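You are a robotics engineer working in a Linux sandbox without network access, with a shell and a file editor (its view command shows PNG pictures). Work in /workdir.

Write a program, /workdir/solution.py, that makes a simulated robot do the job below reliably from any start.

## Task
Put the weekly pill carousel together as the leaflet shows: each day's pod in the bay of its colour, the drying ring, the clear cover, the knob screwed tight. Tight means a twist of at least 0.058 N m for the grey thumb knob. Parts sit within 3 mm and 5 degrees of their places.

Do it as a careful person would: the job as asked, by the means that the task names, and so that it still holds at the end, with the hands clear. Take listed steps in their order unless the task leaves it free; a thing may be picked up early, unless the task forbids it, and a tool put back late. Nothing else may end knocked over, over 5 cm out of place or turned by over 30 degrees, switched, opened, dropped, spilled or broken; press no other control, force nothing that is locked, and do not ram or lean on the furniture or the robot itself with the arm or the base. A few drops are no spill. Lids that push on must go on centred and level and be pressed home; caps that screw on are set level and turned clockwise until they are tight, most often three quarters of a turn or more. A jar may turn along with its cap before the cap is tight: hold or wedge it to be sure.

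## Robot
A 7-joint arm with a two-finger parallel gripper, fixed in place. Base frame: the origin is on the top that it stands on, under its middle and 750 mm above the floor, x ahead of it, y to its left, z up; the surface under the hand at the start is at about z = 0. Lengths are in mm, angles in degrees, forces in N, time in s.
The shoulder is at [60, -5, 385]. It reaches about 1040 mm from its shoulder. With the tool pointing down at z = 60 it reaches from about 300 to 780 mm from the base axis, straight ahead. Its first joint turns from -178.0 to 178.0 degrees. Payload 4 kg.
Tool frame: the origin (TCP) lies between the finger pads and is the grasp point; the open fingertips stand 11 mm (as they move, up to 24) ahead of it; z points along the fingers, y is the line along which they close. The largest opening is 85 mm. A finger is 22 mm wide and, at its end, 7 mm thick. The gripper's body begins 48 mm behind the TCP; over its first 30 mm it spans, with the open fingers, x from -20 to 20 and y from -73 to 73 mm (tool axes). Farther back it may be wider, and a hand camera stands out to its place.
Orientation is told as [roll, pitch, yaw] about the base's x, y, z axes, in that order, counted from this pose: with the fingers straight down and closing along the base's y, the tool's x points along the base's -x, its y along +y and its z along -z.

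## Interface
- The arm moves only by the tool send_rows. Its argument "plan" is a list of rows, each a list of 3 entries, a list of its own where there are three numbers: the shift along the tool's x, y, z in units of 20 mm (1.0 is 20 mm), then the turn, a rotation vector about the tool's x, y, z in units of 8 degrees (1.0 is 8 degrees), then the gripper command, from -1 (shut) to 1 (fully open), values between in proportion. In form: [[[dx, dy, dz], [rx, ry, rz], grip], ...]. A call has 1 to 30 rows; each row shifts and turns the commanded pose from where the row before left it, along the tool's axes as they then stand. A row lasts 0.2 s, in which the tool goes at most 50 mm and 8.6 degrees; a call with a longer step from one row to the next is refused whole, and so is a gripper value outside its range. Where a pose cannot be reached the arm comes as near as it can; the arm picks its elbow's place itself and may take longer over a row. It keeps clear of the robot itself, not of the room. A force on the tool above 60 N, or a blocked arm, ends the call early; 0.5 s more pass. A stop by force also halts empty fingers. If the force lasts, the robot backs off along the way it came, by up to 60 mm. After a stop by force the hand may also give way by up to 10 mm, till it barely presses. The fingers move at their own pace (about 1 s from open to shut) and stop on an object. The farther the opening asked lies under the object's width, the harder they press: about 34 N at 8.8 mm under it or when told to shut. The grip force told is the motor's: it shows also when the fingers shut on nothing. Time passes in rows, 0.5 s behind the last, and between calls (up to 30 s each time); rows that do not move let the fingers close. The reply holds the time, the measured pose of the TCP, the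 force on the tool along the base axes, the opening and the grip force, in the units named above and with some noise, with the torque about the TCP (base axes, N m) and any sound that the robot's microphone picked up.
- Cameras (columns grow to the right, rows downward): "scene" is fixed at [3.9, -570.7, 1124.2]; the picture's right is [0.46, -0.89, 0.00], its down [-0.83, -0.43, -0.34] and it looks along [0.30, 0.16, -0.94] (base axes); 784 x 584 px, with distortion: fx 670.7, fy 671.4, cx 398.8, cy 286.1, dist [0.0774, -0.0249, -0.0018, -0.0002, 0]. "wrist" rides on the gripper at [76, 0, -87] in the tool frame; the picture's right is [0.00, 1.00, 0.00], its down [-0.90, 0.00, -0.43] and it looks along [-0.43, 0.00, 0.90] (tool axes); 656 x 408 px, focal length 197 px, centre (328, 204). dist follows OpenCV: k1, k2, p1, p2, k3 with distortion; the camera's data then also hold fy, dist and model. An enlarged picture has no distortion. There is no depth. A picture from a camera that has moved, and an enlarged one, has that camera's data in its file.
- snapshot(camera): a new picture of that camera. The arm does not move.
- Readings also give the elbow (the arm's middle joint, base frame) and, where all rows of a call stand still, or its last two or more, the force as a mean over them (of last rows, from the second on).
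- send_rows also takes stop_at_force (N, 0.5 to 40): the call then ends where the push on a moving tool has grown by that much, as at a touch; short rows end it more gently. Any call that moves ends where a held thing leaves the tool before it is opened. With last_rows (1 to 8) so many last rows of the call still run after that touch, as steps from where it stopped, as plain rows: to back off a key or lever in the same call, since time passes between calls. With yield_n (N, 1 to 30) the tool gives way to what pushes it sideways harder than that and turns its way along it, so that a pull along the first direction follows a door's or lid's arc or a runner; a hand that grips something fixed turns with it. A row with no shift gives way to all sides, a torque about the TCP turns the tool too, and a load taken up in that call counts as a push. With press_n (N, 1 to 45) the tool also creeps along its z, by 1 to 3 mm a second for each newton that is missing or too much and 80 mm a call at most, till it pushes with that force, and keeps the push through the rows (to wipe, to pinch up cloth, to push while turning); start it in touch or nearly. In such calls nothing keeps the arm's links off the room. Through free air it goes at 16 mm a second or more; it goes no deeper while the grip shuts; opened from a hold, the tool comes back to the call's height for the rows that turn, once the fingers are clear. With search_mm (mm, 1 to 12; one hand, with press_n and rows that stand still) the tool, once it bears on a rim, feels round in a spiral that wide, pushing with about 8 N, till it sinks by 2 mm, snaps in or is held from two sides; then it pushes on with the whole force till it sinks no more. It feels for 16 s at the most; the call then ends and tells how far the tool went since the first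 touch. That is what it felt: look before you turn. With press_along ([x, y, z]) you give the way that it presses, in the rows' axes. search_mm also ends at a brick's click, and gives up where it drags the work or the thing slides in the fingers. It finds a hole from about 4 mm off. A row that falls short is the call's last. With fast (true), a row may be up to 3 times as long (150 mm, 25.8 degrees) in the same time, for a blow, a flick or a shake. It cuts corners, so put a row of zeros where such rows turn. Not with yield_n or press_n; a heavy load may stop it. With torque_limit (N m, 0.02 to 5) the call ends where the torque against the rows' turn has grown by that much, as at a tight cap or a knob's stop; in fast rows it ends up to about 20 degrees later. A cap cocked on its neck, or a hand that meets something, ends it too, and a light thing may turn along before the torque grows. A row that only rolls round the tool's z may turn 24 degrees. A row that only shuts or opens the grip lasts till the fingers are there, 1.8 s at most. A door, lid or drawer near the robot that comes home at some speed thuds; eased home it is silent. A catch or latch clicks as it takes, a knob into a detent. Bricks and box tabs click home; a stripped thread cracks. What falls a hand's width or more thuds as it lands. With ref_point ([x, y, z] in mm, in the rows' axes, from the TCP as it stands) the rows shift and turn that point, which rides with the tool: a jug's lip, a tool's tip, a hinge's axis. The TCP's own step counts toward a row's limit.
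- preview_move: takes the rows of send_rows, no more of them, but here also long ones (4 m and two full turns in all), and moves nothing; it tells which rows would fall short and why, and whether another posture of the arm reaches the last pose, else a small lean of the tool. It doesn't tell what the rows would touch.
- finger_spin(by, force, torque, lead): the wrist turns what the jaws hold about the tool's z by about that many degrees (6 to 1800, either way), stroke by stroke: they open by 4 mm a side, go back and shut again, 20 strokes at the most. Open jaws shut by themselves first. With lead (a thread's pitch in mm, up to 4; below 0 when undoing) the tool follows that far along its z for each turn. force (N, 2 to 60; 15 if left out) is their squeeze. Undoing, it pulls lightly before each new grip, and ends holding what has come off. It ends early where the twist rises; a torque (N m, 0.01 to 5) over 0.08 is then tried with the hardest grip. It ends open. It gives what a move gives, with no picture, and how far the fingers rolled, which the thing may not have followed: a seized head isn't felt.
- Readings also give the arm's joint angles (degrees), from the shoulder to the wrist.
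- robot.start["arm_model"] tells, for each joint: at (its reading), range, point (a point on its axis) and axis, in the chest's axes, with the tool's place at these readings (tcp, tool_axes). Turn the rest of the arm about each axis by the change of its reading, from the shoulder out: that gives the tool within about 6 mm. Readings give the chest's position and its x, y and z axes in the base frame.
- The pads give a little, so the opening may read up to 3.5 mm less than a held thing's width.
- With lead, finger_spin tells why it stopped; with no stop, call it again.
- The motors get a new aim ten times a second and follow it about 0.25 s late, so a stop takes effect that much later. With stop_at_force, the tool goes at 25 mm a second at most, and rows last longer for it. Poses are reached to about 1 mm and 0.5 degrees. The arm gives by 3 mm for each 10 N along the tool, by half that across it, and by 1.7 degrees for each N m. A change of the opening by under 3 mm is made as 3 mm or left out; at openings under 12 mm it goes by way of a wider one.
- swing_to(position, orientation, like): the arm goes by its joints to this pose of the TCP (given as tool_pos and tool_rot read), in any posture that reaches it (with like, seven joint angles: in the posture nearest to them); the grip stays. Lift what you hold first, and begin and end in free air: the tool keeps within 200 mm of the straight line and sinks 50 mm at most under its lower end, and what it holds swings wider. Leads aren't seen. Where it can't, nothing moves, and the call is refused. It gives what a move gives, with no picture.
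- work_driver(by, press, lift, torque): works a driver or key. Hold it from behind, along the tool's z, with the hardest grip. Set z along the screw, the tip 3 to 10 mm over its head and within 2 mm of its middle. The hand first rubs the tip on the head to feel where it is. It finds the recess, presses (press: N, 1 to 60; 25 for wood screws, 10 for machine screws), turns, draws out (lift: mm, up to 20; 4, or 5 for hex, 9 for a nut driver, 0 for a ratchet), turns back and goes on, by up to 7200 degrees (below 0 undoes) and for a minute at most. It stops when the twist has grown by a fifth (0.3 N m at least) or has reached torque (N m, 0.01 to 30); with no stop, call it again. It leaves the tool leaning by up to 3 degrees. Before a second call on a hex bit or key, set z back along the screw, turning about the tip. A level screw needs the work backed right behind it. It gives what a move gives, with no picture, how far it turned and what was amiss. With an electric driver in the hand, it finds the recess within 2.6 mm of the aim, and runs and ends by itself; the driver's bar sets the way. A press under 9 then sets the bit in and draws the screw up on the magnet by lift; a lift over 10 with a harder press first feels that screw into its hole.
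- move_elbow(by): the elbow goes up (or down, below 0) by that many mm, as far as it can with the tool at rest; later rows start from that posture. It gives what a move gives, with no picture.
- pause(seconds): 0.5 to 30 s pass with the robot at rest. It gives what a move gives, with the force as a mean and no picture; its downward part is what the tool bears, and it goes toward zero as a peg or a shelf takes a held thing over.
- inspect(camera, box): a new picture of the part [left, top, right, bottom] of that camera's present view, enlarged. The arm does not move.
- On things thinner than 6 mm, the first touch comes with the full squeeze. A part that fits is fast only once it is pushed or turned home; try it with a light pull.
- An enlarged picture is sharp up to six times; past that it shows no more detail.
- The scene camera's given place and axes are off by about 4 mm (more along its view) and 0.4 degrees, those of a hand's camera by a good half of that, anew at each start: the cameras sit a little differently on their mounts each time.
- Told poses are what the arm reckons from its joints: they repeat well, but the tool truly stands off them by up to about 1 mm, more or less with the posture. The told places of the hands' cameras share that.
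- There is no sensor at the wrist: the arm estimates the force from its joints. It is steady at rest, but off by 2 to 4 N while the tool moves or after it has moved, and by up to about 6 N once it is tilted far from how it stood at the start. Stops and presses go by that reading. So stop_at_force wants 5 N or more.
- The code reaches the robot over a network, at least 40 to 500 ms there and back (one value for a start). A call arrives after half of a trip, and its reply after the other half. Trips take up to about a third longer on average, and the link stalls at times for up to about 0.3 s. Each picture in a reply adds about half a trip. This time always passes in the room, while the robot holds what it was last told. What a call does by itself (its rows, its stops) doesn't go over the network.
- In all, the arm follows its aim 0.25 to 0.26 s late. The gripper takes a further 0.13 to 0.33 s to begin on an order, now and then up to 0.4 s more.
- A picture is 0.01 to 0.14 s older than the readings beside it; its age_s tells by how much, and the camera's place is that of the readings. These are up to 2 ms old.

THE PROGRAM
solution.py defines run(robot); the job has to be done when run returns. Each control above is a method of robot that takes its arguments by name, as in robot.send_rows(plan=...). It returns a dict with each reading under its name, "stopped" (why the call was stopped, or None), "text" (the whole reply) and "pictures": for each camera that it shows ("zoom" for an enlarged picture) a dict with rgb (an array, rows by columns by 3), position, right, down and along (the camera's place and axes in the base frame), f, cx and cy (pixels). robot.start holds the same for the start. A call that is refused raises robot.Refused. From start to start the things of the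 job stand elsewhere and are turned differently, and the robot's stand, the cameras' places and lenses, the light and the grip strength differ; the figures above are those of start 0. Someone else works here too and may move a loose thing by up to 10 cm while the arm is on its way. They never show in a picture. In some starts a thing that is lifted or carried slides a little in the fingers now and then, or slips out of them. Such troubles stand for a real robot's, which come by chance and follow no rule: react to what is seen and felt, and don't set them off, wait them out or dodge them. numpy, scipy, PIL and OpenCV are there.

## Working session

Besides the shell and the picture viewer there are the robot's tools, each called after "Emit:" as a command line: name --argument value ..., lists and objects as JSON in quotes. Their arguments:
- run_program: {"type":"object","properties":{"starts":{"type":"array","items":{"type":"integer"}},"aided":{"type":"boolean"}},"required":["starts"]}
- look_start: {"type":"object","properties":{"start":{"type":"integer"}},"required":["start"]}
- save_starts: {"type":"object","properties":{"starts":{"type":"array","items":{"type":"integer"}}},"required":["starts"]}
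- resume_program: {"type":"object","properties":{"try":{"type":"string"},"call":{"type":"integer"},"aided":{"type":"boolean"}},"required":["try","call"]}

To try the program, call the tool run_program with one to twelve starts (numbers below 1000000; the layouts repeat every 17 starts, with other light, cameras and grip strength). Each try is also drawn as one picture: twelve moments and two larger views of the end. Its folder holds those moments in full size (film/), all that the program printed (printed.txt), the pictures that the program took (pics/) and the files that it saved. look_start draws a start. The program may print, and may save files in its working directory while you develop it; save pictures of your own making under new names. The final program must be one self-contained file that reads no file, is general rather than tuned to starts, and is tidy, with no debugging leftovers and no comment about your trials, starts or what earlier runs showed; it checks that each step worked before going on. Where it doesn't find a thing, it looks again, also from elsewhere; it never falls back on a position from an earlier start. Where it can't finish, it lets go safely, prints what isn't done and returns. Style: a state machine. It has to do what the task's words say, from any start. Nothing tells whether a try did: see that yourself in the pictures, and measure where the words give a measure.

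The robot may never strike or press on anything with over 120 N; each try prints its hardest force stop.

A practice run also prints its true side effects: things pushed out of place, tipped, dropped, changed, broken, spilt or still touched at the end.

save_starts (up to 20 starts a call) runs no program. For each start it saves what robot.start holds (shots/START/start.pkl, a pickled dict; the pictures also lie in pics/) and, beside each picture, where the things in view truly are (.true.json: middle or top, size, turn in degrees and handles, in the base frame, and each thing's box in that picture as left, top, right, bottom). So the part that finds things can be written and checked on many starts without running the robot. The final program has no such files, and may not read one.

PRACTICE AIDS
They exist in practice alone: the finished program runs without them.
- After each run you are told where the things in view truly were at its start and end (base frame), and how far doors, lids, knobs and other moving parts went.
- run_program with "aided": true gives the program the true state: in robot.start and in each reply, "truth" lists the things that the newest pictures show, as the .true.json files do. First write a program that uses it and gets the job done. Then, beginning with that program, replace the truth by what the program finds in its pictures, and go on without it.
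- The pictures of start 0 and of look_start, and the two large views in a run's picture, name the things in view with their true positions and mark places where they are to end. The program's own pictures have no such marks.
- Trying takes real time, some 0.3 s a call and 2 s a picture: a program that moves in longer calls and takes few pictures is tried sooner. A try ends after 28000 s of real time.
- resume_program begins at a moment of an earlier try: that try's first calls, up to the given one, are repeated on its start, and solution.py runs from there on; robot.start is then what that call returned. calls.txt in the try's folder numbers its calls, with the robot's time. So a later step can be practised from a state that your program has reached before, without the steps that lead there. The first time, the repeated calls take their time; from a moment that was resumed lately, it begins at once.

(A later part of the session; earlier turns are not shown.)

Emit:
run_program --starts '[102,104,105,106]' --aided true

```text
start 102: the program ran to its end; ended at 914 s after 580 calls; force stops 0; side effects: none; picture: runs/020_start102/film.png
truly, at the start (base frame, mm): pill carousel base middle [394.0, -383.0, 40.0], turned -90.0 degrees; monday pod middle [251.0, -367.0, 17.0], turned 64.0 degrees; tuesday pod middle [252.0, -190.0, 26.0], turned 177.0 degrees; wednesday pod middle [204.0, -718.0, 26.0], turned 35.0 degrees; thursday pod middle [348.0, -185.0, 26.0], turned 18.0 degrees; friday pod middle [518.0, -204.0, 17.0], turned 27.0 degrees; saturday pod middle [131.0, -244.0, 17.0], turned 118.0 degrees; sunday pod middle [426.0, -55.0, 26.0], turned 161.0 degrees; drying ring middle [181.0, -397.0, 12.0], turned -102.0 degrees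; clear cover middle [376.0, -753.0, 31.0], turned 114.0 degrees; grey thumb knob middle [200.0, -801.0, 15.0], turned -29.0 degrees; pod board middle [335.0, -120.0, 5.0], turned -90.0 degrees; upper organiser drawer middle [660.0, -148.0, 67.0], slid to 0.0 (shut 0.0, open 130.0); desk organiser middle [663.0, -230.0, 55.0], turned -90.0 degrees; clear tape middle [296.0, 36.0, 9.0]
truly, at the end (base frame, mm): pill carousel base middle [391.0, -311.0, 40.0], turned -89.0 degrees; monday pod middle [341.0, -312.0, 31.0], turned -179.0 degrees; tuesday pod middle [360.0, -273.0, 31.0], turned 129.0 degrees; wednesday pod middle [402.0, -263.0, 31.0], turned 77.0 degrees; thursday pod middle [437.0, -290.0, 31.0], turned 26.0 degrees; friday pod middle [437.0, -333.0, 31.0], turned -25.0 degrees; saturday pod middle [404.0, -360.0, 31.0], turned -76.0 degrees; sunday pod middle [361.0, -352.0, 31.0], turned -128.0 degrees; drying ring middle [392.0, -313.0, 37.0], turned -59.0 degrees; clear cover middle [391.0, -312.0, 48.0], turned 132.0 degrees; grey thumb knob middle [391.0, -311.0, 80.0], turned 34.0 degrees; upper organiser drawer middle [660.0, -148.0, 67.0], slid to 0.0 (shut 0.0, open 130.0); desk organiser middle [663.0, -230.0, 55.0], turned -90.0 degrees; lower organiser drawer middle [659.0, -148.0, 17.0], slid to 1.5 (shut 0.0, open 130.0); pod board middle [335.0, -120.0, 5.0], turned -90.0 degrees; clear tape middle [296.0, 36.0, 9.0]
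truly, parts that move: upper organiser drawer slides from 0 (shut) to 130 (open) mm: 0 at the start, 0 to 0 on the way, 0 at the end; lower organiser drawer slides from 0 (shut) to 130 (open) mm: 1.5 at the start, 1.5 to 1.5 on the way, 1.5 at the end; binder clip jaw turns from 0 (shut) to 40 (open) degrees: -0 at the start, -0 to -0 on the way, -0 at the end

start 104: the program ran to its end; ended at 604 s after 456 calls; force stops 0; side effects: none; picture: runs/020_start104/film.png
truly, at the start (base frame, mm): pill carousel base middle [644.0, -143.0, 40.0], turned -48.0 degrees; monday pod middle [588.0, 39.0, 23.0], turned -127.0 degrees; tuesday pod middle [379.0, 60.0, 26.0], turned -37.0 degrees; wednesday pod middle [510.0, -323.0, 17.0], turned -9.0 degrees; thursday pod middle [459.0, 5.0, 26.0], turned -63.0 degrees; friday pod middle [604.0, 135.0, 17.0], turned 133.0 degrees; saturday pod middle [524.0, -206.0, 17.0], turned 46.0 degrees; sunday pod middle [218.0, -18.0, 17.0], turned 175.0 degrees; drying ring middle [724.0, -318.0, 22.0], turned -169.0 degrees; clear cover middle [761.0, -522.0, 27.0], turned -41.0 degrees; grey thumb knob middle [593.0, -396.0, 9.0], turned 10.0 degrees; cover board middle [823.0, -315.0, 6.0], turned -46.0 degrees; binder clip middle [868.0, -514.0, 398.0], turned 35.0 degrees; binder clip jaw middle [872.0, -520.0, 406.0], turned to -0.0 degrees (shut 0.0, open 40.0); pod board middle [428.0, 46.0, 5.0], turned -45.0 degrees
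truly, at the end (base frame, mm): pill carousel base middle [644.0, -143.0, 40.0], turned -48.0 degrees; monday pod middle [606.0, -176.0, 31.0], turned -138.0 degrees; tuesday pod middle [594.0, -135.0, 31.0], turned 171.0 degrees; wednesday pod middle [619.0, -99.0, 31.0], turned 120.0 degrees; thursday pod middle [459.0, 5.0, 26.0], turned -63.0 degrees; friday pod middle [604.0, 135.0, 17.0], turned 133.0 degrees; saturday pod middle [684.0, -171.0, 31.0], turned -35.0 degrees; sunday pod middle [646.0, -193.0, 31.0], turned -87.0 degrees; drying ring middle [724.0, -318.0, 22.0], turned -169.0 degrees; clear cover middle [761.0, -522.0, 27.0], turned -41.0 degrees; grey thumb knob middle [593.0, -396.0, 9.0], turned 10.0 degrees; upper organiser drawer middle [678.0, 256.0, 67.0], slid to 0.0 (shut 0.0, open 130.0); lower organiser drawer middle [677.0, 255.0, 17.0], slid to 1.5 (shut 0.0, open 130.0); desk organiser middle [737.0, 200.0, 55.0], turned -45.0 degrees; pod board middle [428.0, 46.0, 5.0], turned -45.0 degrees; clear tape middle [290.0, 128.0, 9.0]
truly, parts that move: binder clip jaw turns from 0 (shut) to 40 (open) degrees: -0 at the start, -0 to -0 on the way, -0 at the end; upper organiser drawer slides from 0 (shut) to 130 (open) mm: 0 at the start, 0 to 0 on the way, 0 at the end; lower organiser drawer slides from 0 (shut) to 130 (open) mm: 1.5 at the start, 1.5 to 1.5 on the way, 1.5 at the end
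Not done: Friday's pod, Thursday's pod, the drying ring, the cover, the knob

start 105: the program ran to its end; ended at 1067 s after 495 calls; force stops 0; side effects: none; picture: runs/020_start105/film.png
truly, at the start (base frame, mm): pill carousel base middle [663.0, -142.0, 40.0], turned -58.0 degrees; monday pod middle [290.0, -96.0, 17.0], turned 4.0 degrees; tuesday pod middle [419.0, -32.0, 26.0], turned -3.0 degrees; wednesday pod middle [822.0, -562.0, 26.0], turned 0.0 degrees; thursday pod middle [625.0, 105.0, 17.0], turned -1.0 degrees; friday pod middle [551.0, 169.0, 17.0], turned 158.0 degrees; saturday pod middle [383.0, 80.0, 26.0], turned -135.0 degrees; sunday pod middle [434.0, -228.0, 17.0], turned -81.0 degrees; drying ring middle [483.0, -114.0, 12.0], turned 85.0 degrees; clear cover middle [945.0, -374.0, 31.0], turned 105.0 degrees; grey thumb knob middle [719.0, -272.0, 9.0], turned 138.0 degrees; upper organiser drawer middle [678.0, 256.0, 67.0], slid to 0.0 (shut 0.0, open 130.0); pod board middle [428.0, 46.0, 5.0], turned -45.0 degrees; lower organiser drawer middle [676.0, 255.0, 17.0], slid to 1.5 (shut 0.0, open 130.0); desk organiser middle [737.0, 201.0, 55.0], turned -45.0 degrees; clear tape middle [290.0, 128.0, 9.0]
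truly, at the end (base frame, mm): pill carousel base middle [661.0, -143.0, 40.0], turned -58.0 degrees; monday pod middle [619.0, -169.0, 31.0], turned -148.0 degrees; tuesday pod middle [613.0, -126.0, 31.0], turned 161.0 degrees; wednesday pod middle [645.0, -95.0, 31.0], turned 108.0 degrees; thursday pod middle [687.0, -101.0, 31.0], turned 58.0 degrees; friday pod middle [711.0, -138.0, 31.0], turned 6.0 degrees; saturday pod middle [695.0, -179.0, 31.0], turned -46.0 degrees; sunday pod middle [655.0, -192.0, 31.0], turned -97.0 degrees; drying ring middle [661.0, -143.0, 37.0], turned 102.0 degrees; clear cover middle [661.0, -142.0, 48.0], turned 114.0 degrees; grey thumb knob middle [661.0, -143.0, 80.0], turned 161.0 degrees; desk organiser middle [737.0, 201.0, 55.0], turned -45.0 degrees; upper organiser drawer middle [678.0, 256.0, 67.0], slid to 0.0 (shut 0.0, open 130.0); lower organiser drawer middle [676.0, 255.0, 17.0], slid to 1.5 (shut 0.0, open 130.0); pod board middle [428.0, 46.0, 5.0], turned -45.0 degrees; carousel leaflet middle [969.0, -84.0, 134.0], turned -46.0 degrees
truly, parts that move: upper organiser drawer slides from 0 (shut) to 130 (open) mm: 0 at the start, 0 to 0 on the way, 0 at the end; lower organiser drawer slides from 0 (shut) to 130 (open) mm: 1.5 at the start, 1.5 to 1.5 on the way, 1.5 at the end; binder clip jaw turns from 0 (shut) to 40 (open) degrees: -0 at the start, -0 to -0 on the way, -0 at the end

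start 106: the program ran to its end; ended at 988 s after 473 calls; force stops 0; side effects: none; picture: runs/020_start106/film.png
truly, at the start (base frame, mm): pill carousel base middle [485.0, 389.0, 40.0], turned -10.0 degrees; monday pod middle [143.0, 572.0, 17.0], turned 89.0 degrees; tuesday pod middle [179.0, 318.0, 26.0], turned -152.0 degrees; wednesday pod middle [720.0, 444.0, 26.0], turned 134.0 degrees; thursday pod middle [198.0, 471.0, 26.0], turned 0.0 degrees; friday pod middle [195.0, 208.0, 17.0], turned 71.0 degrees; saturday pod middle [558.0, 235.0, 17.0], turned 0.0 degrees; sunday pod middle [453.0, 194.0, 17.0], turned 8.0 degrees; drying ring middle [674.0, 106.0, 12.0], turned 28.0 degrees; clear cover middle [916.0, 365.0, 31.0], turned 155.0 degrees; grey thumb knob middle [646.0, 376.0, 9.0], turned -8.0 degrees
truly, at the end (base frame, mm): pill carousel base middle [485.0, 390.0, 40.0], turned -10.0 degrees; monday pod middle [476.0, 341.0, 31.0], turned -101.0 degrees; tuesday pod middle [440.0, 367.0, 31.0], turned -152.0 degrees; wednesday pod middle [439.0, 409.0, 31.0], turned 157.0 degrees; thursday pod middle [471.0, 438.0, 31.0], turned 105.0 degrees; friday pod middle [513.0, 431.0, 31.0], turned 54.0 degrees; saturday pod middle [534.0, 393.0, 31.0], turned 2.0 degrees; sunday pod middle [517.0, 353.0, 31.0], turned -49.0 degrees; drying ring middle [484.0, 390.0, 37.0], turned 22.0 degrees; clear cover middle [485.0, 390.0, 48.0], turned 117.0 degrees; grey thumb knob middle [485.0, 390.0, 80.0], turned 20.0 degrees; carousel leaflet middle [691.0, 624.0, 134.0], turned -2.0 degrees; cover board middle [806.0, 322.0, 5.0], turned -5.0 degrees; pod board middle [236.0, 370.0, 5.0], turned 3.0 degrees; desk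 organiser middle [330.0, 663.0, 55.0], turned 0.0 degrees; binder clip middle [928.0, 250.0, 398.0], turned 80.0 degrees
truly, parts that move: upper organiser drawer slides from 0 (shut) to 130 (open) mm: 0 at the start, 0 to 0 on the way, 0 at the end; lower organiser drawer slides from 0 (shut) to 130 (open) mm: 1.5 at the start, 1.5 to 1.5 on the way, 1.5 at the end; binder clip jaw turns from 0 (shut) to 40 (open) degrees: -0 at the start, -0 to -0 on the way, -0 at the end
```

```bash
cd /workdir; python3 dev/lg.py $(ls runs | grep ^020)
```

```text
== 020_start102
L1 0s cpu0 #0 : FIND_DESK FIND_BASE FIND_PARTS 
L24 72s cpu24 #48 Wednesday': m a(t15,c22) g c l i k 
L48 119s cpu30 #87 Tuesday's : m a(t15,c26) g c l i k 
L72 163s cpu35 #125 Monday's p: m a(t0,c0) g c l i k 
L96 206s cpu39 #163 Sunday's p: m a(t15,c32) g c l i k 
   L136 in_hand True c[ 405.7 -432.8 74.7] yaw-77 tilt0.4 ERR[-1.3 -0.8 -2.3] tyaw-77.0 ttilt2 hold[-0.2 9.6 40.9] 31.4 q0.90/1 pic138
L121 251s cpu44 #203 Saturday's: m a(t30,c39) g c l i k 
L145 295s cpu50 #242 Friday's p: m a(t57,c78) g c l i k 
   L179 #301 send_rows {} pos[349.4, -187.9, 77.1] F[1.7, 0.3, -0.2] M[0.18, 0.3, -0.05] w42.0 STOP stopped in row 5: the held thing left the tool; the commanded pose is now the measured one
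L169 346s cpu56 #284 Thursday's: m a(t15,c23) g c LOST m FIND_AGAIN m a(t15,c23) g c l i k 
L209 422s cpu69 #345 the drying: m a(t0,c3) g c l i k 
   L247 base None q0.52/2 pic234 true[392.0, -314.0]-89.0
   L249 base None q0.46/2 pic236 true[392.0, -311.0]-89.0
   L250 base None q0.52/2 pic238 true[392.0, -311.0]-89.0
   L251 base None q0.55/2 pic240 true[392.0, -311.0]-89.0
   L252 base (array([ 393.1, -312.2, 0.2]), -88.8) q0.70/2 pic241 true[392.0, -311.0]-89.0
   L254 in_hand False c[ 143.3 -245. 223.5] yaw-17 tilt17.8 ERR[ 0.3 17. 1.5] tyaw88.0 ttilt28 hold[-2.2 7.6 59.8] 17.6 q0.47/2 pic243
   L279 #452 swing_to {'position': [174.68714844788127, -354.3271294741062, 181.75650994579368]} pos[173.2, -350.3, 178.4] F[2.2, -0.1, 0.1] M[0.22, 0.29, 0.14] w27.2 STOP the held thing left the tool; the commanded po
   L280 TRAVEL FAILED to [ 396.4 -315.8 134. ] [-43.5 49.6 -0. 86. -0.2 59.2 -0.1]
L233 464s cpu75 #384 the cover: m a(t30,c39) g c l RECOVER_BASE c PUT_BACK m FIND_AGAIN m a(t15,c25) g c LOST m FIND_AGAIN m a(t15,c19) g c l i k 
   L349 #557 send_rows {'stop_at_force': 8.0} pos[391.5, -311.6, 103.1] F[1.4, 0.8, 0.1] M[-0.05, 0.09, 0.13] w29.5 STOP stopped in row 12: the force on the tool changed by as much as was asked; the commanded pose now 
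L315 626s cpu123 #502 the knob: m a(t57,c85) g c SET_ASIDE m a(t0,c10) g c l i  s s s T  k 
L365 911s cpu132 #578 : STAND_CLEAR
== 020_start104
L1 0s cpu0 #0 : FIND_DESK FIND_BASE FIND_PARTS 
L22 95s cpu30 #61 Wednesday': m a(t0,c0) g c l i k 
L46 143s cpu35 #100 Tuesday's : m a(t15,c24) g c l i k 
L70 191s cpu40 #139 Monday's p: m a(t0,c6) g c l i k 
   L101 confirm False q0.04/1 pic113
   L116 in_hand True c[191.6 43. 67.8] yaw171 tilt1.2 ERR[ 0.6 -0. 0.8] tyaw171.0 ttilt0 hold[ 0.2 -9.5 37. ] 44.8 q0.70/2 pic125
   L120 in_hand True c[ 646.3 -192.7 74. ] yaw-87 tilt0.3 ERR[ 0.3 0.3 -0. ] tyaw-87.0 ttilt1 hold[-0. -9.7 37.7] 43.9 q0.66/2 pic130
L95 234s cpu46 #179 Sunday's p: m a(t44,c56) m a(t44,c71) g c l i k 
L129 316s cpu57 #236 Saturday's: m a(t0,c0) g c l i k 
   L162 confirm False q0.03/1 pic167
   L172 confirm False q0.00/1 pic175
   L182 confirm False q0.03/1 pic183
   L192 confirm False q0.00/1 pic191
   L202 confirm False q0.00/1 pic199
   L212 confirm False q0.00/1 pic207
   L222 confirm False q0.00/1 pic215
   L232 confirm False q0.03/1 pic223
L153 362s cpu63 #275 Friday's p: m a(t0,c0) g m a(t0,c0) g m a(t0,c0) g m a(t0,c0) g m a(t0,c0) g m a(t0,c0) g m a(t0,c0) g m a(t0,c0) g m a(t0,c0) g m a(t0,c0) g m a(t0,c0) g m a(t0,c0) g GIVE_UP
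== 020_start105
L1 0s cpu0 #0 : FIND_DESK FIND_BASE FIND_PARTS 
L23 94s cpu24 #44 Wednesday': m a(t44,c78) g c SET_ASIDE m a(t0,c1) g c l i k 
L61 211s cpu34 #107 Tuesday's : m a(t15,c30) g c l i k 
L85 275s cpu39 #145 Monday's p: m a(t15,c52) g c l i k 
L109 346s cpu44 #185 Sunday's p: m a(t0,c0) g c l i k 
   L142 confirm False q0.46/1 pic138
   L145 measure False c[383.1 80. 25.8] yaw-135 tilt0.1 ERR[-33.9 66. -0.2] tyaw-132.0 ttilt0 q0.00/0 pic140
L133 413s cpu50 #225 Saturday's: m a(t15,c25) g m FIND_AGAIN m a(t15,c25) g c l i k 
L172 520s cpu64 #286 Friday's p: m a(t0,c0) g c l i k 
L197 588s cpu70 #326 Thursday's: m a(t15,c25) g c l i k 
L221 651s cpu76 #365 the drying: m a(t0,c3) g c l i k 
L245 713s cpu84 #404 the cover: m a(t57,c67) g c l i k 
   L287 #471 send_rows {'stop_at_force': 8.0} pos[663.3, -142.9, 104.7] F[0.1, -1.0, 0.4] M[0.36, -0.06, 0.11] w29.9 STOP stopped in row 13: the force on the tool changed by as much as was asked; the commanded pose now
   L288 #472 send_rows {'press_n': 5, 'search_mm': 3} pos[661.1, -143.0, 104.6] F[-2.3, 0.6, 2.2] M[0.31, 0.12, -0.01] w29.9 STOP stopped in row 5: it sank and bears again, or is held from two sides; the commanded pose
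L269 789s cpu92 #444 the knob: m a(t0,c7) g c l i  s s s T  k 
L304 1061s cpu99 #493 : STAND_CLEAR
== 020_start106
   L12 examine [208.9 217.4 25. ] -> Friday's pod c[207. 220.5 42.4] yaw74 tilt23.4 ERR[12. 12.5 25.4] tyaw71.0 ttilt0 0.69 q0.69/1 pic19
L1 0s cpu0 #0 : FIND_DESK FIND_BASE FIND_PARTS 
L23 96s cpu22 #44 Wednesday': m a(t15,c21) g c l i k 
L47 161s cpu27 #82 Tuesday's : m a(t15,c40) g c l i k 
L72 226s cpu32 #122 Monday's p: m a(t0,c16) g c l i k 
L97 290s cpu36 #162 Sunday's p: m a(t0,c0) g c l i k 
L121 347s cpu42 #201 Saturday's: m a(t0,c1) g c l i k 
   L158 #260 send_rows {'stop_at_force': 8.0} pos[424.5, 101.8, 40.2] F[1.3, -2.2, 1.9] M[0.11, -0.12, -0.21] w45.6 STOP stopped in row 13: the force on the tool changed by as much as was asked; the commanded pose now 
L145 407s cpu47 #240 Friday's p: m a(t30,c40) g c SET_ASIDE m a(t15,c21) g c l i k 
L183 511s cpu57 #301 Thursday's: m a(t0,c0) g c l i k 
L209 578s cpu63 #343 the drying: m a(t0,c3) g c l i k 
L233 638s cpu69 #381 the cover: m a(t57,c77) g c l i k 
   L275 #447 send_rows {'stop_at_force': 8.0} pos[485.4, 390.4, 104.1] F[-0.6, -1.6, 2.4] M[0.1, 0.0, 0.07] w29.6 STOP stopped in row 13: the force on the tool changed by as much as was asked; the commanded pose now li
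L257 706s cpu77 #420 the knob: m a(t0,c6) g c l i  s s s s T  k 
L293 982s cpu84 #471 : STAND_CLEAR
```

```bash
cd /workdir; wc -l parts/*.py; ls runs | tail -8; cat parts/90_main.py
```

```text
   96 parts/10_geom.py
   81 parts/20_kin.py
  155 parts/30_solid.py
   75 parts/40_view.py
  334 parts/50_shapes.py
  178 parts/60_find.py
  183 parts/70_arm.py
  419 parts/80_work.py
  157 parts/85_plan.py
  252 parts/90_main.py
 1930 total
016_start46
017_start46
018_start46
019_start46
020_start102
020_start104
020_start105
020_start106
# ----------------------------------------------------------------------------
# The job, as a state machine: each state returns the next one
# ----------------------------------------------------------------------------

TOUCH = 8.0
THREAD_LENGTH, THREAD_PITCH = 6.0, 1.0
SNUG, TIGHT = 0.07, 0.11


class Assembly:
    PATIENCE = 12

    def __init__(self, robot):
        self.arm = Arm(robot)
        self.work = Workplace(self.arm.kinematics)
        self.eyes = Eyes(self.arm, self.work)
        self.first_views = []
        self.part = self.planned_hold = self.visit = self.last_seen = self.home = None
        self.turned, self.tight = 0.0, False

    def run(self):
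        state, visits = self.find_desk, Counter()
        while state:
            visits[state, self.part] += 1
            state = state() if visits[state, self.part] <= self.PATIENCE else self.give_up

    # Finding things

    def find_desk(self):
        if self.eyes.locate_desk(self.first_views):
            return self.find_base
        inward = unit((self.arm.kinematics.shoulder - self.arm.tool[:3, 3]) * [1, 1, 0])
        self.arm.slide(shift(30 * inward + 30 * Z) @ self.arm.tool)
        return self.find_desk if len(self.first_views) < 12 else self.give_up

    def find_base(self):
        views, self.first_views = self.first_views + [self.eyes.snapshot()], []
        for group in itertools.chain([views, [self.eyes.snapshot("scene")]], ([wide] for wide in self.eyes.tour(400, 330))):
            guess = self.eyes.spot_base(group)
            if guess is not None:
                return self.find_parts if self.eyes.calibrate(guess) else self.find_base
        return self.give_up

    def find_parts(self):
        self.eyes.survey(self.work.parts)
        return self.next_part

    def next_part(self):
        self.part = next((part for part in self.work.parts if not part.fitted), None)
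        self.last_seen = None
        return self.measure if self.part else self.stand_clear

    def find_again(self):
        self.part.frame = None
        return self.measure if self.eyes.survey([self.part], self.last_seen) else self.give_up

    def measure(self):
        self.arm.grip(FULL_OPENING)
        if self.part.frame is None:
            return self.find_again
        self.last_seen = self.part.centre
        if not self.eyes.measure(self.part):
            return self.find_again
        return self.next_part if self.done_at(self.part.frame) else self.approach

    def done_at(self, frame):
        """Tick the part off if that pose is the one that it is to end in."""
        done = self.work.seated(self.part, frame) and (self.tight or self.part is not self.work.knob)
        if done:
            self.work.accept(self.part, frame)
        return done

    # Taking a part

    def approach(self):
        for self.planned_hold, self.visit in plan_transfers(self.work, self.part, self.arm.posture):
            self.arm.grip(self.visit.opening)
            if self.arm.travel(self.work.space(hand_balls(self.visit.opening)), self.visit.posture, self.visit.before):
                return self.grasp if self.eyes.confirm(self.part) else self.measure
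        return self.measure

    def grasp(self):
        arm, hold = self.arm, self.planned_hold
        if arm.slide(self.visit.at, 5, stop_at_force=TOUCH) and self.eyes.confirm(self.part):
            if arm.seize(hold.width):
                on_stud = self.part is self.work.knob and self.work.seated(self.part, self.part.frame, THREAD_LENGTH)
                self.work.hold, self.part.frame = hold, None
                if on_stud:
                    return self.start_thread
                arm.slide(shift(LIFT * Z) @ arm.aim, 6)
                return self.carry
            arm.grip(self.visit.opening)
        arm.slide(self.visit.before)
        return self.measure

    def lost(self):
        self.last_seen = self.arm.tool[:3, 3] * [1, 1, 0] + 20 * Z
        self.work.hold, self.part.fallen = None, True
        self.arm.slide(shift(40 * Z) @ self.arm.tool)
        return self.measure

    # Putting it down

    def carry(self):
        arm, work = self.arm, self.work
        if not self.arm.holding:
            return self.lost
        seen = self.eyes.in_hand(self.eyes.snapshot())
        for seating in (True, False) if seen and work.hold.for_assembly else (False,):
            for self.visit in (seatings if seating else restings)(work, work.hold, arm.posture)[:6]:
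                if arm.travel(work.space(work.hold.balls()), self.visit.posture, self.visit.before):
                    return self.line_up if seating else self.set_aside
                if not self.arm.holding:
                    return self.lost
        return self.put_back

    def put_back(self):
        self.lower_and_let_go()
        return self.measure

    def lower_and_let_go(self):
        """Set the held part down on whatever is under it."""
        arm, hold = self.arm, self.work.hold
        balls, above = hold.balls(), arm.aim
        arm.slide(shift(-apply(arm.tool, balls[:, :3])[:, 2].min() * Z) @ above, 5, stop_at_force=TOUCH)
        self.last_seen = apply(arm.tool @ inverse(hold.tool), hold.part.shape.middle)
        self.visit, hold.part.fallen = Visit(above, arm.posture, arm.aim, 0), True
        self.let_go()

    def set_aside(self):
        self.arm.slide(shift(-1.5 * Z) @ self.visit.at, 4, stop_at_force=TOUCH)
        if not self.arm.holding:
            return self.lost
        self.part.frame = self.arm.tool @ inverse(self.work.hold.tool)
        self.let_go()
        return self.measure

    def let_go(self):
        self.arm.grip(self.work.hold.width + RELEASE)
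        self.work.hold = None
        self.arm.slide(shift(self.visit.before[:3, 3] - self.visit.at[:3, 3]) @ self.arm.aim)

    def line_up(self):
        """Bring the part over its place, going by pictures that show both it and the base."""
        arm, hold, shape = self.arm, self.work.hold, self.part.shape
        for _ in range(5):
            if not self.arm.holding:
                return self.lost
            wide = self.eyes.snapshot()
            if not self.eyes.in_hand(wide):
                return self.carry
            frame = arm.tool @ inverse(hold.tool)
            base = self.eyes.track_base(wide, [shape.handle.solid(frame, 2)])
            if base is None:
                return self.recover_base
            seat = base @ self.part.seat
            if shape.round:
                seat = pose(align(frame[:3, 2], Z) @ frame[:3, :3], seat[:3, 3])
            self.home = seat @ hold.tool
            over = shift(shape.hover * Z) @ seat
            if near(frame, over, 1.2, 1.5):
                break
            arm.slide(over @ hold.tool, 6)
        return self.insert

    def recover_base(self):
        if not self.eyes.recover_base():
            return self.recover_base
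        return self.carry if self.work.hold else self.check

    def insert(self):
        arm, hold, shape = self.arm, self.work.hold, self.part.shape
        visits = put_downs(self.work, hold, (self.home @ inverse(hold.tool))[None], arm.posture, shape.guided)
        if not visits:
            hold.for_assembly = False
            return self.carry
        arm.slide(visits[0].at, 1.5 if shape is KNOB else 3, stop_at_force=TOUCH)
        if not self.arm.holding:
            return self.lost
        short = arm.tool[2, 3] - visits[0].at[2, 3]
        if shape is KNOB:
            if short > THREAD_LENGTH + 0.8:
                arm.call("send_rows", plan=[arm.row()] * 5, press_n=5, search_mm=3)
            if arm.tool[2, 3] - visits[0].at[2, 3] < THREAD_LENGTH + 1.8:
                return self.start_thread
        if short > 2.5:
            arm.slide(shift(shape.hover * Z) @ self.home)
            return self.line_up
        self.let_go()
        return self.check

    def check(self):
        part, work = self.part, self.work
        part.fitted = True
        self.arm.grip(FULL_OPENING)
        views = self.eyes.views_of_place(part)
        if views is None:
            return self.recover_base
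        frame, quality = settle(part.shape.handle, [work.base_frame @ part.seat], views)
        if quality > GOOD_SUPPORT and self.done_at(frame):
            return self.next_part
        part.fitted, part.fallen, part.frame = False, True, work.base_frame @ part.seat
        return self.measure

    # Screwing the knob on

    def start_thread(self):
        tool = self.arm.tool
        axis = (tool @ inverse(self.work.hold.tool))[:2, 3]
        height = self.part.seat[2, 3] + THREAD_LENGTH + fingertip(self.work.hold.width)
        self.home = pose(align(tool[:3, 2], -Z) @ tool[:3, :3], [*axis, height])
        self.turned, self.tight = 0.0, False
        return self.screw

    def centre_on_knob(self):
        tool = self.arm.tool
        self.arm.slide(pose(align(tool[:3, 2], -Z) @ tool[:3, :3], self.home[:3, 3]), 3)

    def screw(self):
        rolled, snug = self.arm.spin(720, SNUG, THREAD_PITCH)
        self.turned += rolled
        self.arm.grip(self.work.hold.width + 2 * RELEASE)
        self.centre_on_knob()
        if snug:
            return self.tighten
        return self.screw if self.turned < 360 * (THREAD_LENGTH + 2) / THREAD_PITCH else self.leave_knob

    def tighten(self):
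        """A firmer twist. Should the carousel turn along with that, the knob must at least stay snug."""
        self.tight = any(self.arm.spin(15, torque, THREAD_PITCH)[1] for torque in (TIGHT, SNUG))
        return self.leave_knob if self.tight else self.screw

    def leave_knob(self):
        self.visit = Visit(shift(LIFT * Z) @ self.home, self.arm.posture, self.home, 0)
        self.let_go()
        return self.check

    # Ending

    def stand_clear(self):
        self.eyes.look_at(apply(self.work.base_frame, Base.middle), Base.RADIUS, 350, 25)
        return None

    def give_up(self):
        if self.work.hold:
            self.lower_and_let_go()
        print("Not done:", ", ".join(part.name for part in self.work.parts if not part.fitted))
        return None


def run(robot):
    Assembly(robot).run()
```

```bash
cd /workdir; cat parts/80_work.py
```

```text
# ----------------------------------------------------------------------------
# What is known of the workplace
# ----------------------------------------------------------------------------

BOARD_TOP = 11.0


@dataclass(eq=False)
class Part:
    """seat: its place in the base's frame. frame: where it lies loose, if that is known."""

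    name: str
    shape: Shape
    seat: np.ndarray
    day: int = None
    frame: np.ndarray = None
    certainty: float = 0.0
    fallen: bool = False
    fitted: bool = False

    @property
    def centre(self):
        return apply(self.frame, self.shape.middle)


@dataclass(eq=False)
class Hold:
    """A way to hold a part: the tool's pose in the part's frame and the width between the fingers.

    up: the direction in the part's frame that is to point up when the part is set down on the desk.
    """

    part: Part
    tool: np.ndarray
    width: float
    cost: float
    up: np.ndarray
    for_assembly: bool = False

    def balls(self):
        """The hand with the part in it."""
        corners = apply(inverse(self.tool), self.part.shape.corners)
        return np.vstack([hand_balls(self.width), at_height(corners, 3)])


class Workplace:
    """The desk, the base and the parts, as last seen."""

    CELL = 4.0

    def __init__(self, kinematics):
        self.kinematics, self.base = kinematics, Base()
        self.desk = self.base_frame = self.hold = None
        self.furniture = []
        pods = [Part(f"{DAYS[day]}'s pod", POD, self.base.bay(day) @ shift([Base.BAY_RADIUS, 0, Base.FLOOR]), day)
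                for day in (2, 1, 0, 6, 5, 4, 3)]
        self.ring = Part("the drying ring", RING, shift(Base.HUB_TOP * Z))
        self.cover = Part("the cover", COVER, shift(Base.RIM_TOP * Z))
        self.knob = Part("the knob", KNOB, shift((Base.RIM_TOP + COVER.height) * Z))
        self.parts = pods + [self.ring, self.cover, self.knob]
        self.cells = plane_grid(*DESK[[0, 2]].T.ravel(), self.CELL)
        self.wood, self.clutter, self.weight = np.zeros((3, *self.cells.shape[:2]), np.float32)

    def set_desk(self, desk):
        self.desk, self.furniture = desk, furniture(desk)

    def loose(self, but=None):
        return [part for part in self.parts if part.frame is not None and part is not but]

    def missing(self):
        held = self.hold and self.hold.part
        return [part for part in self.parts if part.frame is None and not part.fitted and part is not held]

    def carousel(self, margin=0.0):
        """The base and what has been put on it, as solids."""
        if self.base_frame is None:
            return []
        return self.base.solids(self.base_frame, margin) + self.contents(margin)

    def contents(self, margin=0.0):
        return [solid for part in self.parts if part.fitted
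                for solid in part.shape.solids(self.base_frame @ part.seat, margin)]

    def seated(self, part, frame, rise=0.0):
        """Whether a part of that pose sits in its place, or at most 'rise' mm straight over it."""
        off = inverse(self.base_frame @ part.seat) @ frame
        x, y, z = apply(off, part.shape.middle) - part.shape.middle
        angle = angle_between(off[:3, 2], Z) if part.shape.round else gap(off, pose())[1]
        return np.linalg.norm([x, y, z - np.clip(z, 0, rise)]) < 2.6 and angle < 4.5

    def accept(self, part, frame):
        part.fitted, part.frame = True, None
        if part.shape is POD:
            self.base.pods[part.day] = inverse(self.base_frame) @ frame

    def boards(self):
        wooden = cv2.morphologyEx(np.uint8(self.wood > 0.4 * self.weight), cv2.MORPH_OPEN, np.ones((5, 5), np.uint8))
        outlines = [cv2.boxPoints(cv2.minAreaRect(contour)) * self.CELL + DESK[0]
                    for contour in cv2.findContours(wooden, cv2.RETR_EXTERNAL, cv2.CHAIN_APPROX_SIMPLE)[0]
                    if cv2.contourArea(contour) * self.CELL ** 2 > 4000]
        return [Prism(self.desk, outline, -20, BOARD_TOP - 3, 3) for outline in outlines]

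    def space(self, balls, but=None, close=False):
        """Room for travelling or, with small margins, for working close to things."""
        top = Prism(pose(), rectangle(-3000, 3000, -3000, 3000), -500, 0, 2 if close else 24)
        loose = [solid for part in self.loose(but) for solid in part.shape.solids(part.frame, 2.5 if close else 8)]
        rest = self.carousel(1) + self.boards() if close else self.carousel(8)
        return Space(self.kinematics, [top] + self.furniture + loose + rest, balls)

    def free_spots(self, radius):
        """Places on the bare desk where a part of that radius can be set down."""
        size = 2 * int((radius + 20) / self.CELL) + 1
        taken = (self.clutter >= 0.35 * self.weight) | (self.wood > 0.4 * self.weight)
        free = (cv2.blur(np.float32(taken), (size, size)) < 0.01) & within(DESK, self.cells, -radius - 80)
        spots = apply(self.desk, self.cells[::5, ::5][free[::5, ::5]])
        solids = self.carousel() + STAND + [solid for part in self.loose() for solid in part.shape.solids(part.frame)]
        return spots[clearance(spots[:, None] + 20 * Z, np.array([radius + 45]), solids + self.furniture) > 0]


# ----------------------------------------------------------------------------
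# Looking with the wrist camera
# ----------------------------------------------------------------------------

GOOD_SUPPORT = 0.62


class Eyes:
    """Takes the pictures and keeps the workplace up to date."""

    def __init__(self, arm, work):
        self.arm, self.work = arm, work
        self.mount, self.white = np.eye(4), np.ones(3)

    def snapshot(self, camera="wrist"):
        picture = self.arm.robot.snapshot(camera=camera)["pictures"][camera]
        screens = hand_screens(self.arm.tool, self.arm.width) + STAND + MAST + self.work.furniture
        return View(picture, self.mount if camera == "wrist" else np.eye(4), screens)

    def zoom(self, wide, centre, radius):
        """An enlarged picture of a ball in the wide view, which was taken from this same place."""
        pixels = wide.project(centre + radius * unit(list(itertools.product((-1, 0, 1), repeat=3))))
        middle = np.clip((pixels.max(0) + pixels.min(0)) / 2, 0, wide.size)
        half = np.maximum(np.ptp(pixels, axis=0) / 2, wide.size / 12)
        box = np.clip([middle - half, middle + half], 0, wide.size - 1).astype(int).ravel().tolist()
        picture = self.arm.robot.inspect(camera="wrist", box=box)["pictures"]["zoom"]
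        return View(picture, self.mount, hand_screens(self.arm.tool, self.arm.width))

    def look_at(self, centre, radius, distance, lean, unlike=(), axis=Z):
        """Put the wrist camera about that far from a point and that many degrees off the axis.

        unlike: earlier views, whose directions are to be avoided.
        """
        arm, work = self.arm, self.work
        space = work.space(work.hold.balls() if work.hold else hand_balls(arm.opening))
        out = heading(centre - arm.kinematics.shoulder)
        tilts = [turn(Y, pitch) for pitch in (45, 25, 0, -25, -45, -65)] + [turn(X, 25), turn(X, -25)]
        R = np.array([turn(Z, out) @ tilt @ turn(Z, yaw) @ FINGERS_DOWN for tilt in tilts for yaw in range(15, 360, 30)])
        sights = [(turn(Y, -slant)[:, 2], distance * far)
                  for slant in ((-5,) if work.hold else (0, 12, 24)) for far in (1, 1.3, 1.7)]
        goals = np.concatenate([pose(R, centre - R @ (CAMERA + far * sight)) for sight, far in sights])
        eyes = goals[:, :3, 3] + goals[:, :3, :3] @ CAMERA
        penalty = (2 * np.maximum(0, abs(angle_between(eyes - centre, axis) - lean) - 6)
                   + 120 * (np.linalg.norm(eyes - centre, axis=1) / distance - 1) + 3 * (15 - space.hand_gap(goals)))
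        for view in unlike:
            penalty += 8 * np.maximum(0, 35 - angle_between(eyes - centre, view.eye - centre))
        usable = (angle_between(eyes - centre, Z) < 60) & (goals[:, 2, 3] > 100)
        goals, eyes, penalty = goals[usable], eyes[usable], penalty[usable]
        index, postures, awkward = space.postures(goals, [0, 35, -35, 75, -75])
        cost = penalty[index] + 0.5 * awkward + 0.6 * abs(postures - arm.posture).max(1)
        rim, tries = centre + at_height(circle(radius, 8), 0), 0
        for k in np.argsort(cost)[:600]:
            if any(solid.hides(eyes[index[k]], rim).sum() > 2 for solid in STAND + work.furniture):
                continue
            if arm.travel(space, postures[k], goals[index[k]]):
                return self.snapshot()
            tries += 1
            if tries == 8:
                break
        return None

    def tour(self, step, distance, first=None):
        """Wide views of the whole desk, the nearest places first."""
        spots = [apply(self.work.desk, [x, y, 20]) for x in np.arange(DESK[0, 0] + step / 2, DESK[2, 0], step)
                 for y in np.arange(DESK[0, 1] + 0.6 * step, -100, 0.7 * step)]
        here = self.arm.tool[:3, 3] if first is None else first
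        spots += [] if first is None else [first]
        while spots:
            here = spots.pop(np.linalg.norm(np.array(spots) - here, axis=1).argmin())
            wide = self.look_at(here, 15, distance, 10)
            if wide is not None:
                yield wide

    # The desk and the base

    def locate_desk(self, views):
        """Turn the hand on the spot to add views all round, and recognise the desk in them."""
        arm = self.arm
        views.append(self.snapshot())
        for _ in range(2):
            roll = (arm.posture[6] + 300) % 360 - 180
            if arm.swing(np.r_[arm.posture[:6], np.clip(roll, -165, 165)]):
                views.append(self.snapshot())
        desk, quality = find_desk(views, self.snapshot("scene"))
        self.work.set_desk(desk)
        return quality > 0.72

    def spot_base(self, views):
        """Look for the base by its colours, which are paler under the cover."""
        work, vividness = self.work, 0.4 if self.work.cover.fitted else 1.0
        guess, score = best_of(spot_base(view, work.desk, work.base, day_masks(view, self.white, vividness))
                               for view in views)
        return guess if score > 0.3 else None

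    def sight_base(self, wide, guess, leeway, screens=(), depths=(0,)):
        """An enlarged picture of the base, and the pose that it shows or None."""
        work, found = self.work, []
        view = self.zoom(wide, apply(guess, Base.middle), Base.RADIUS + 6 + leeway)
        view.screens += screens
        for model, spread in [(work.base, 9.0)] + [(Contour(COVERED_BASE), 0.0)] * work.cover.fitted:
            rotations = turn(Z, heading(guess[:3, 0]) + np.arange(-spread, spread + 1, 3))
            middle = apply(guess, model.middle)
            starts = [likely_poses(model, view, view.channels / 3, middle + depth * unit(middle - view.eye),
                                   rotations, leeway, 1)[0] for depth in depths]
            for start in [guess] + starts:
                frame = fit(model, start, [view], (20, 20, 1 + max(depths), 0.1, 0.1, 10), (2, 2, 1.5, 1, 1))[0]
                found.append((frame, support(model, frame, [view], 0.8)))
        frame, quality = best_of(found)
        return view, frame if quality > GOOD_SUPPORT else None

    def calibrate(self, guess):
        """From views all round the base learn its pose, how the wrist camera sits and what white looks like."""
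        work, sightings, views = self.work, [], []
        for lean, distance in ((5, 260), (40, 220), (40, 220), (40, 220), (40, 320)):
            work.base_frame = guess
            wide = self.look_at(apply(guess, Base.middle), Base.RADIUS, distance, lean, views)
            if wide is None:
                continue
            views.append(wide)
            view, frame = self.sight_base(wide, guess, 18, depths=(0, -7, 7))
            if frame is not None:
                sightings.append((view, frame))
                guess = frame
        if len(sightings) < 4:
            return False
        frame, mount = calibrate(work.base, sightings)
        for view in views + [view for view, _ in sightings]:
            view.frame = view.told @ mount
        if min(support(work.base, frame, [view], 1.0) for view, _ in sightings) < GOOD_SUPPORT:
            return False
        rim = apply(frame, at_height(circle((Base.RADIUS + Base.RIM_INSIDE) / 2, 36), Base.RIM_TOP))
        white = np.median(np.vstack([view.sample(view.rgb, view.project(rim)) for view, _ in sightings]), 0)
        work.base_frame, self.mount, self.white = frame, mount, white / white.mean()
        for view in views:
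            self.map_desk(view)
        return True

    def track_base(self, wide, screens=()):
        """The base's pose as this view shows it, if it still stands about where it stood."""
        frame = self.sight_base(wide, self.work.base_frame, 8, screens)[1]
        if frame is not None:
            self.work.base_frame = pose(turn(Z, heading(frame[:3, 0])), frame[:3, 3] * [1, 1, 0])
        return frame

    def recover_base(self):
        """Find the base again after it has been moved."""
        work = self.work
        for wide in self.tour(400, 330, work.base_frame[:3, 3]):
            guess = self.spot_base([wide])
            for start in [work.base_frame] + ([] if guess is None else [guess]):
                frame = self.sight_base(wide, start, 18)[1]
                if frame is not None:
                    work.base_frame = pose(turn(Z, heading(frame[:3, 0])), frame[:3, 3] * [1, 1, 0])
                    return True
        return False

    # Loose parts

    def map_desk(self, wide):
        """Add what the view shows of boards and clutter; near views count most."""
        work = self.work
        ground = apply(work.desk, work.cells)
        weight = wide.sees(ground) * (unit(wide.eye - ground)[..., 2] > 0.55)
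        weight = weight * (300 / np.linalg.norm(wide.eye - ground, axis=-1)) ** 4
        edges = cv2.dilate(edge_maps(wide.channels / 4).max(0), np.ones((3, 3), np.uint8))
        work.wood += weight * wide.sample(wood_mask(wide, self.white), wide.project(ground + BOARD_TOP * Z))
        work.clutter += weight * wide.sample(edges, wide.project(ground))
        work.weight += weight

    def likeness(self, part, frame, view, wide):
        """Whether a thing of the part's outline is that part, going by colour, bore and skirt."""
        shape, sight = part.shape, unit(view.eye - frame[:3, 3]) @ frame[:3, :3]
        end = shape.height if sight[2] > 0 else 0
        if shape is POD:
            inside = apply(frame, 0.7 * POD.corners + 0.3 * POD.middle)
            return view.sample(day_masks(view, self.white)[part.day], view.project(inside)).mean() > 0.2
        middle, around = (view.project(apply(frame, at_height(circle(radius), end))) for radius in (4.7, 10))
        bored = np.linalg.norm(view.sample(view.channels, middle) - view.sample(view.channels, around), axis=1).mean() > 1
        inside = view.project(apply(frame, shape.middle + at_height(circle(7), 0)))
        red, green, blue = np.median(view.sample(view.rgb, inside), 0) / self.white + 1
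        if shape is KNOB:
            return not bored and 1.11 < blue / red < 1.7 and red < green
        if shape is RING and abs(sight[2]) < 0.4:
            return 0.9 < blue / red < 1.15
        skirted = support(COVER.bodies[0], frame @ shift((end - COVER.height) * Z), [wide], 2.0) > 0.62
        return bored and skirted == (shape is COVER)

    def examine(self, wide, point, parts, leeway=24):
        """Enlarge what lies towards the point: the view, and the part that fits best with its support and pose."""
        view = self.zoom(wide, point, max(part.shape.radius for part in parts) + 8 + leeway)
        on_base = any(solid.hides(wide.eye, 2 * point[None] - wide.eye)[0] for solid in self.work.carousel(10))
        found = [(None, 0.0, None)]
        for part in parts:
            levels = (5, 26, 48) if on_base and part.fallen else (5,)
            for tumbled, level in itertools.product({False, part.fallen}, levels):
                centre = point + (view.eye - point) * (level + part.shape.middle[2] - point[2]) / (view.eye - point)[2]
                frame, quality = search(part.shape, view, centre, leeway, tumbled)
                if part.shape is COVER:
                    frame = fit(COVER, frame, [view, wide], restraint=above_desk(COVER))[0]
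                apart = all(solid.distance(apply(frame, part.shape.middle)) > 0 for solid in self.work.contents())
                if quality > GOOD_SUPPORT and apart and self.likeness(part, frame, view, wide):
                    found.append((part, quality, frame))
        return view, *best_of(found)

    def scan(self, wide):
        """Note boards and clutter, and any part that was missing or has been moved."""
        work, masks = self.work, day_masks(wide, self.white)
        self.map_desk(wide)
        for day, mask in enumerate(masks):
            patch = apply(work.base_frame @ work.base.bay(day), work.base.patch)
            outline = wide.project(1.2 * patch - 0.2 * patch.mean(0))
            cv2.fillConvexPoly(mask, np.clip(outline, -999, 1999).astype(np.int32), 0)
        for day, point in spot_parts(wide, work.desk, masks):
            parts = [part for part in work.loose() + work.missing() if part.day == day]
            known = [part.shape.handle.solid(part.frame, 6) for part in work.loose() if day in (None, part.day)]
            if not any(part.fallen for part in parts):
                known += work.carousel(2)
            if parts and not any(solid.hides(wide.eye, 2 * point[None] - wide.eye)[0] for solid in known):
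                _, part, quality, frame = self.examine(wide, point, parts)
                if part and (part.frame is None or quality > min(part.certainty, 0.85)):
                    part.frame, part.certainty = frame, quality

    def survey(self, parts, first=None):
        """Look over the desk, if need be a second time from closer by, until these parts are found."""
        for wide in itertools.chain(self.tour(400, 330, first), self.tour(260, 240)):
            self.scan(wide)
            if all(part.frame is not None for part in parts):
                return True
        return False

    def measure(self, part):
        """The exact pose of a loose part, from two sides; False if it is not where it was seen."""
        views, guesses = [], []
        for endwise in (False, True) * 2:
            axis = part.frame[:3, 2] * np.copysign(1, part.frame[2, 2]) if endwise else Z
            wide = self.look_at(part.centre, part.shape.radius, 210, 25, views, axis)
            if wide is None:
                return False
            self.scan(wide)
            view, found, _, frame = self.examine(wide, part.centre, [part], 14)
            if not found:
                return False
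            views, guesses = views[-1:] + [view], guesses[-1:] + [frame]
            part.frame = frame
            if len(views) == 2:
                frame = settle(part.shape, guesses, views)[0]
                if min(support(Contour(part.shape.handle), frame, [view], 0.8) for view in views) > 0.7:
                    part.frame, part.certainty = right_way_up(part.shape, frame, views), 1.0
                    return True
        return False

    def confirm(self, part):
        """Whether the loose part is still where it was measured, as seen from where the hand is now."""
        view = self.zoom(self.snapshot(), part.centre, part.shape.radius + 14)
        frame, quality = fit(Contour(part.shape.handle), part.frame, [view], (1, 1, 1, 1, 1, 1), (2.5, 2, 1.2, 0.8))
        return quality > 0.5 and near(frame @ shift(part.shape.middle), part.frame @ shift(part.shape.middle), 3.5, 7)

    # Parts in the hand and in place

    def in_hand(self, wide):
        """Correct the hold by how the part is seen to sit between the fingers; False if it is not seen there."""
        hold, tool = self.work.hold, self.arm.tool
        shape, guess = hold.part.shape, tool @ inverse(hold.tool)
        view = self.zoom(wide, apply(guess, shape.middle), shape.radius + 22)
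        views = [view, wide] if shape is COVER else [view]

        def squeezed(frame):
            return (frame[:3, :3] @ hold.tool[:3, 1] - tool[:3, 1]) / np.radians(0.7)

        frame, quality = settle(shape, [guess], views, squeezed)
        if quality < 0.88:
            pivot = tool @ shift((fingertip(hold.width) - 7) * Z)
            slides = [pivot @ nudge([x, 0, z, 0, angle, 0]) @ inverse(pivot) @ guess
                      for x, z, angle in itertools.product((-5, 0, 5), (0, 5), (-14, 0, 14))]
            slid, better = settle(shape, slides, views, squeezed)
            if better > quality + 0.08:
                frame, quality = slid, better
        if quality > 0.5:
            hold.tool = inverse(frame) @ tool
        return quality > 0.5

    def views_of_place(self, part):
        """Enlarged pictures of the part's place from two sides; None if the base is no longer there."""
        work, base, views, cameras = self.work, self.work.base, [], []
        for _ in range(2):
            place = work.base_frame @ part.seat
            wide = self.look_at(apply(place, part.shape.middle), 15, 200, 25, views)
            apparent = None if wide is None else self.track_base(wide, [part.shape.handle.solid(place, 1)])
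            if apparent is None:
                return None
            view = self.zoom(wide, apply(apparent @ part.seat, part.shape.middle), part.shape.radius + 22)
            view.screens += [base.wall.solid(apparent, 0.5), base.post.solid(apparent), base.stud.solid(apparent)]
            view.screens += [POD.handle.solid(apparent @ frame) for frame in base.pods.values()]
            views.append(view)
            cameras.append(inverse(apparent) @ view.frame)
        for view, camera in zip(views, cameras):
            view.frame = work.base_frame @ camera
        return views
```

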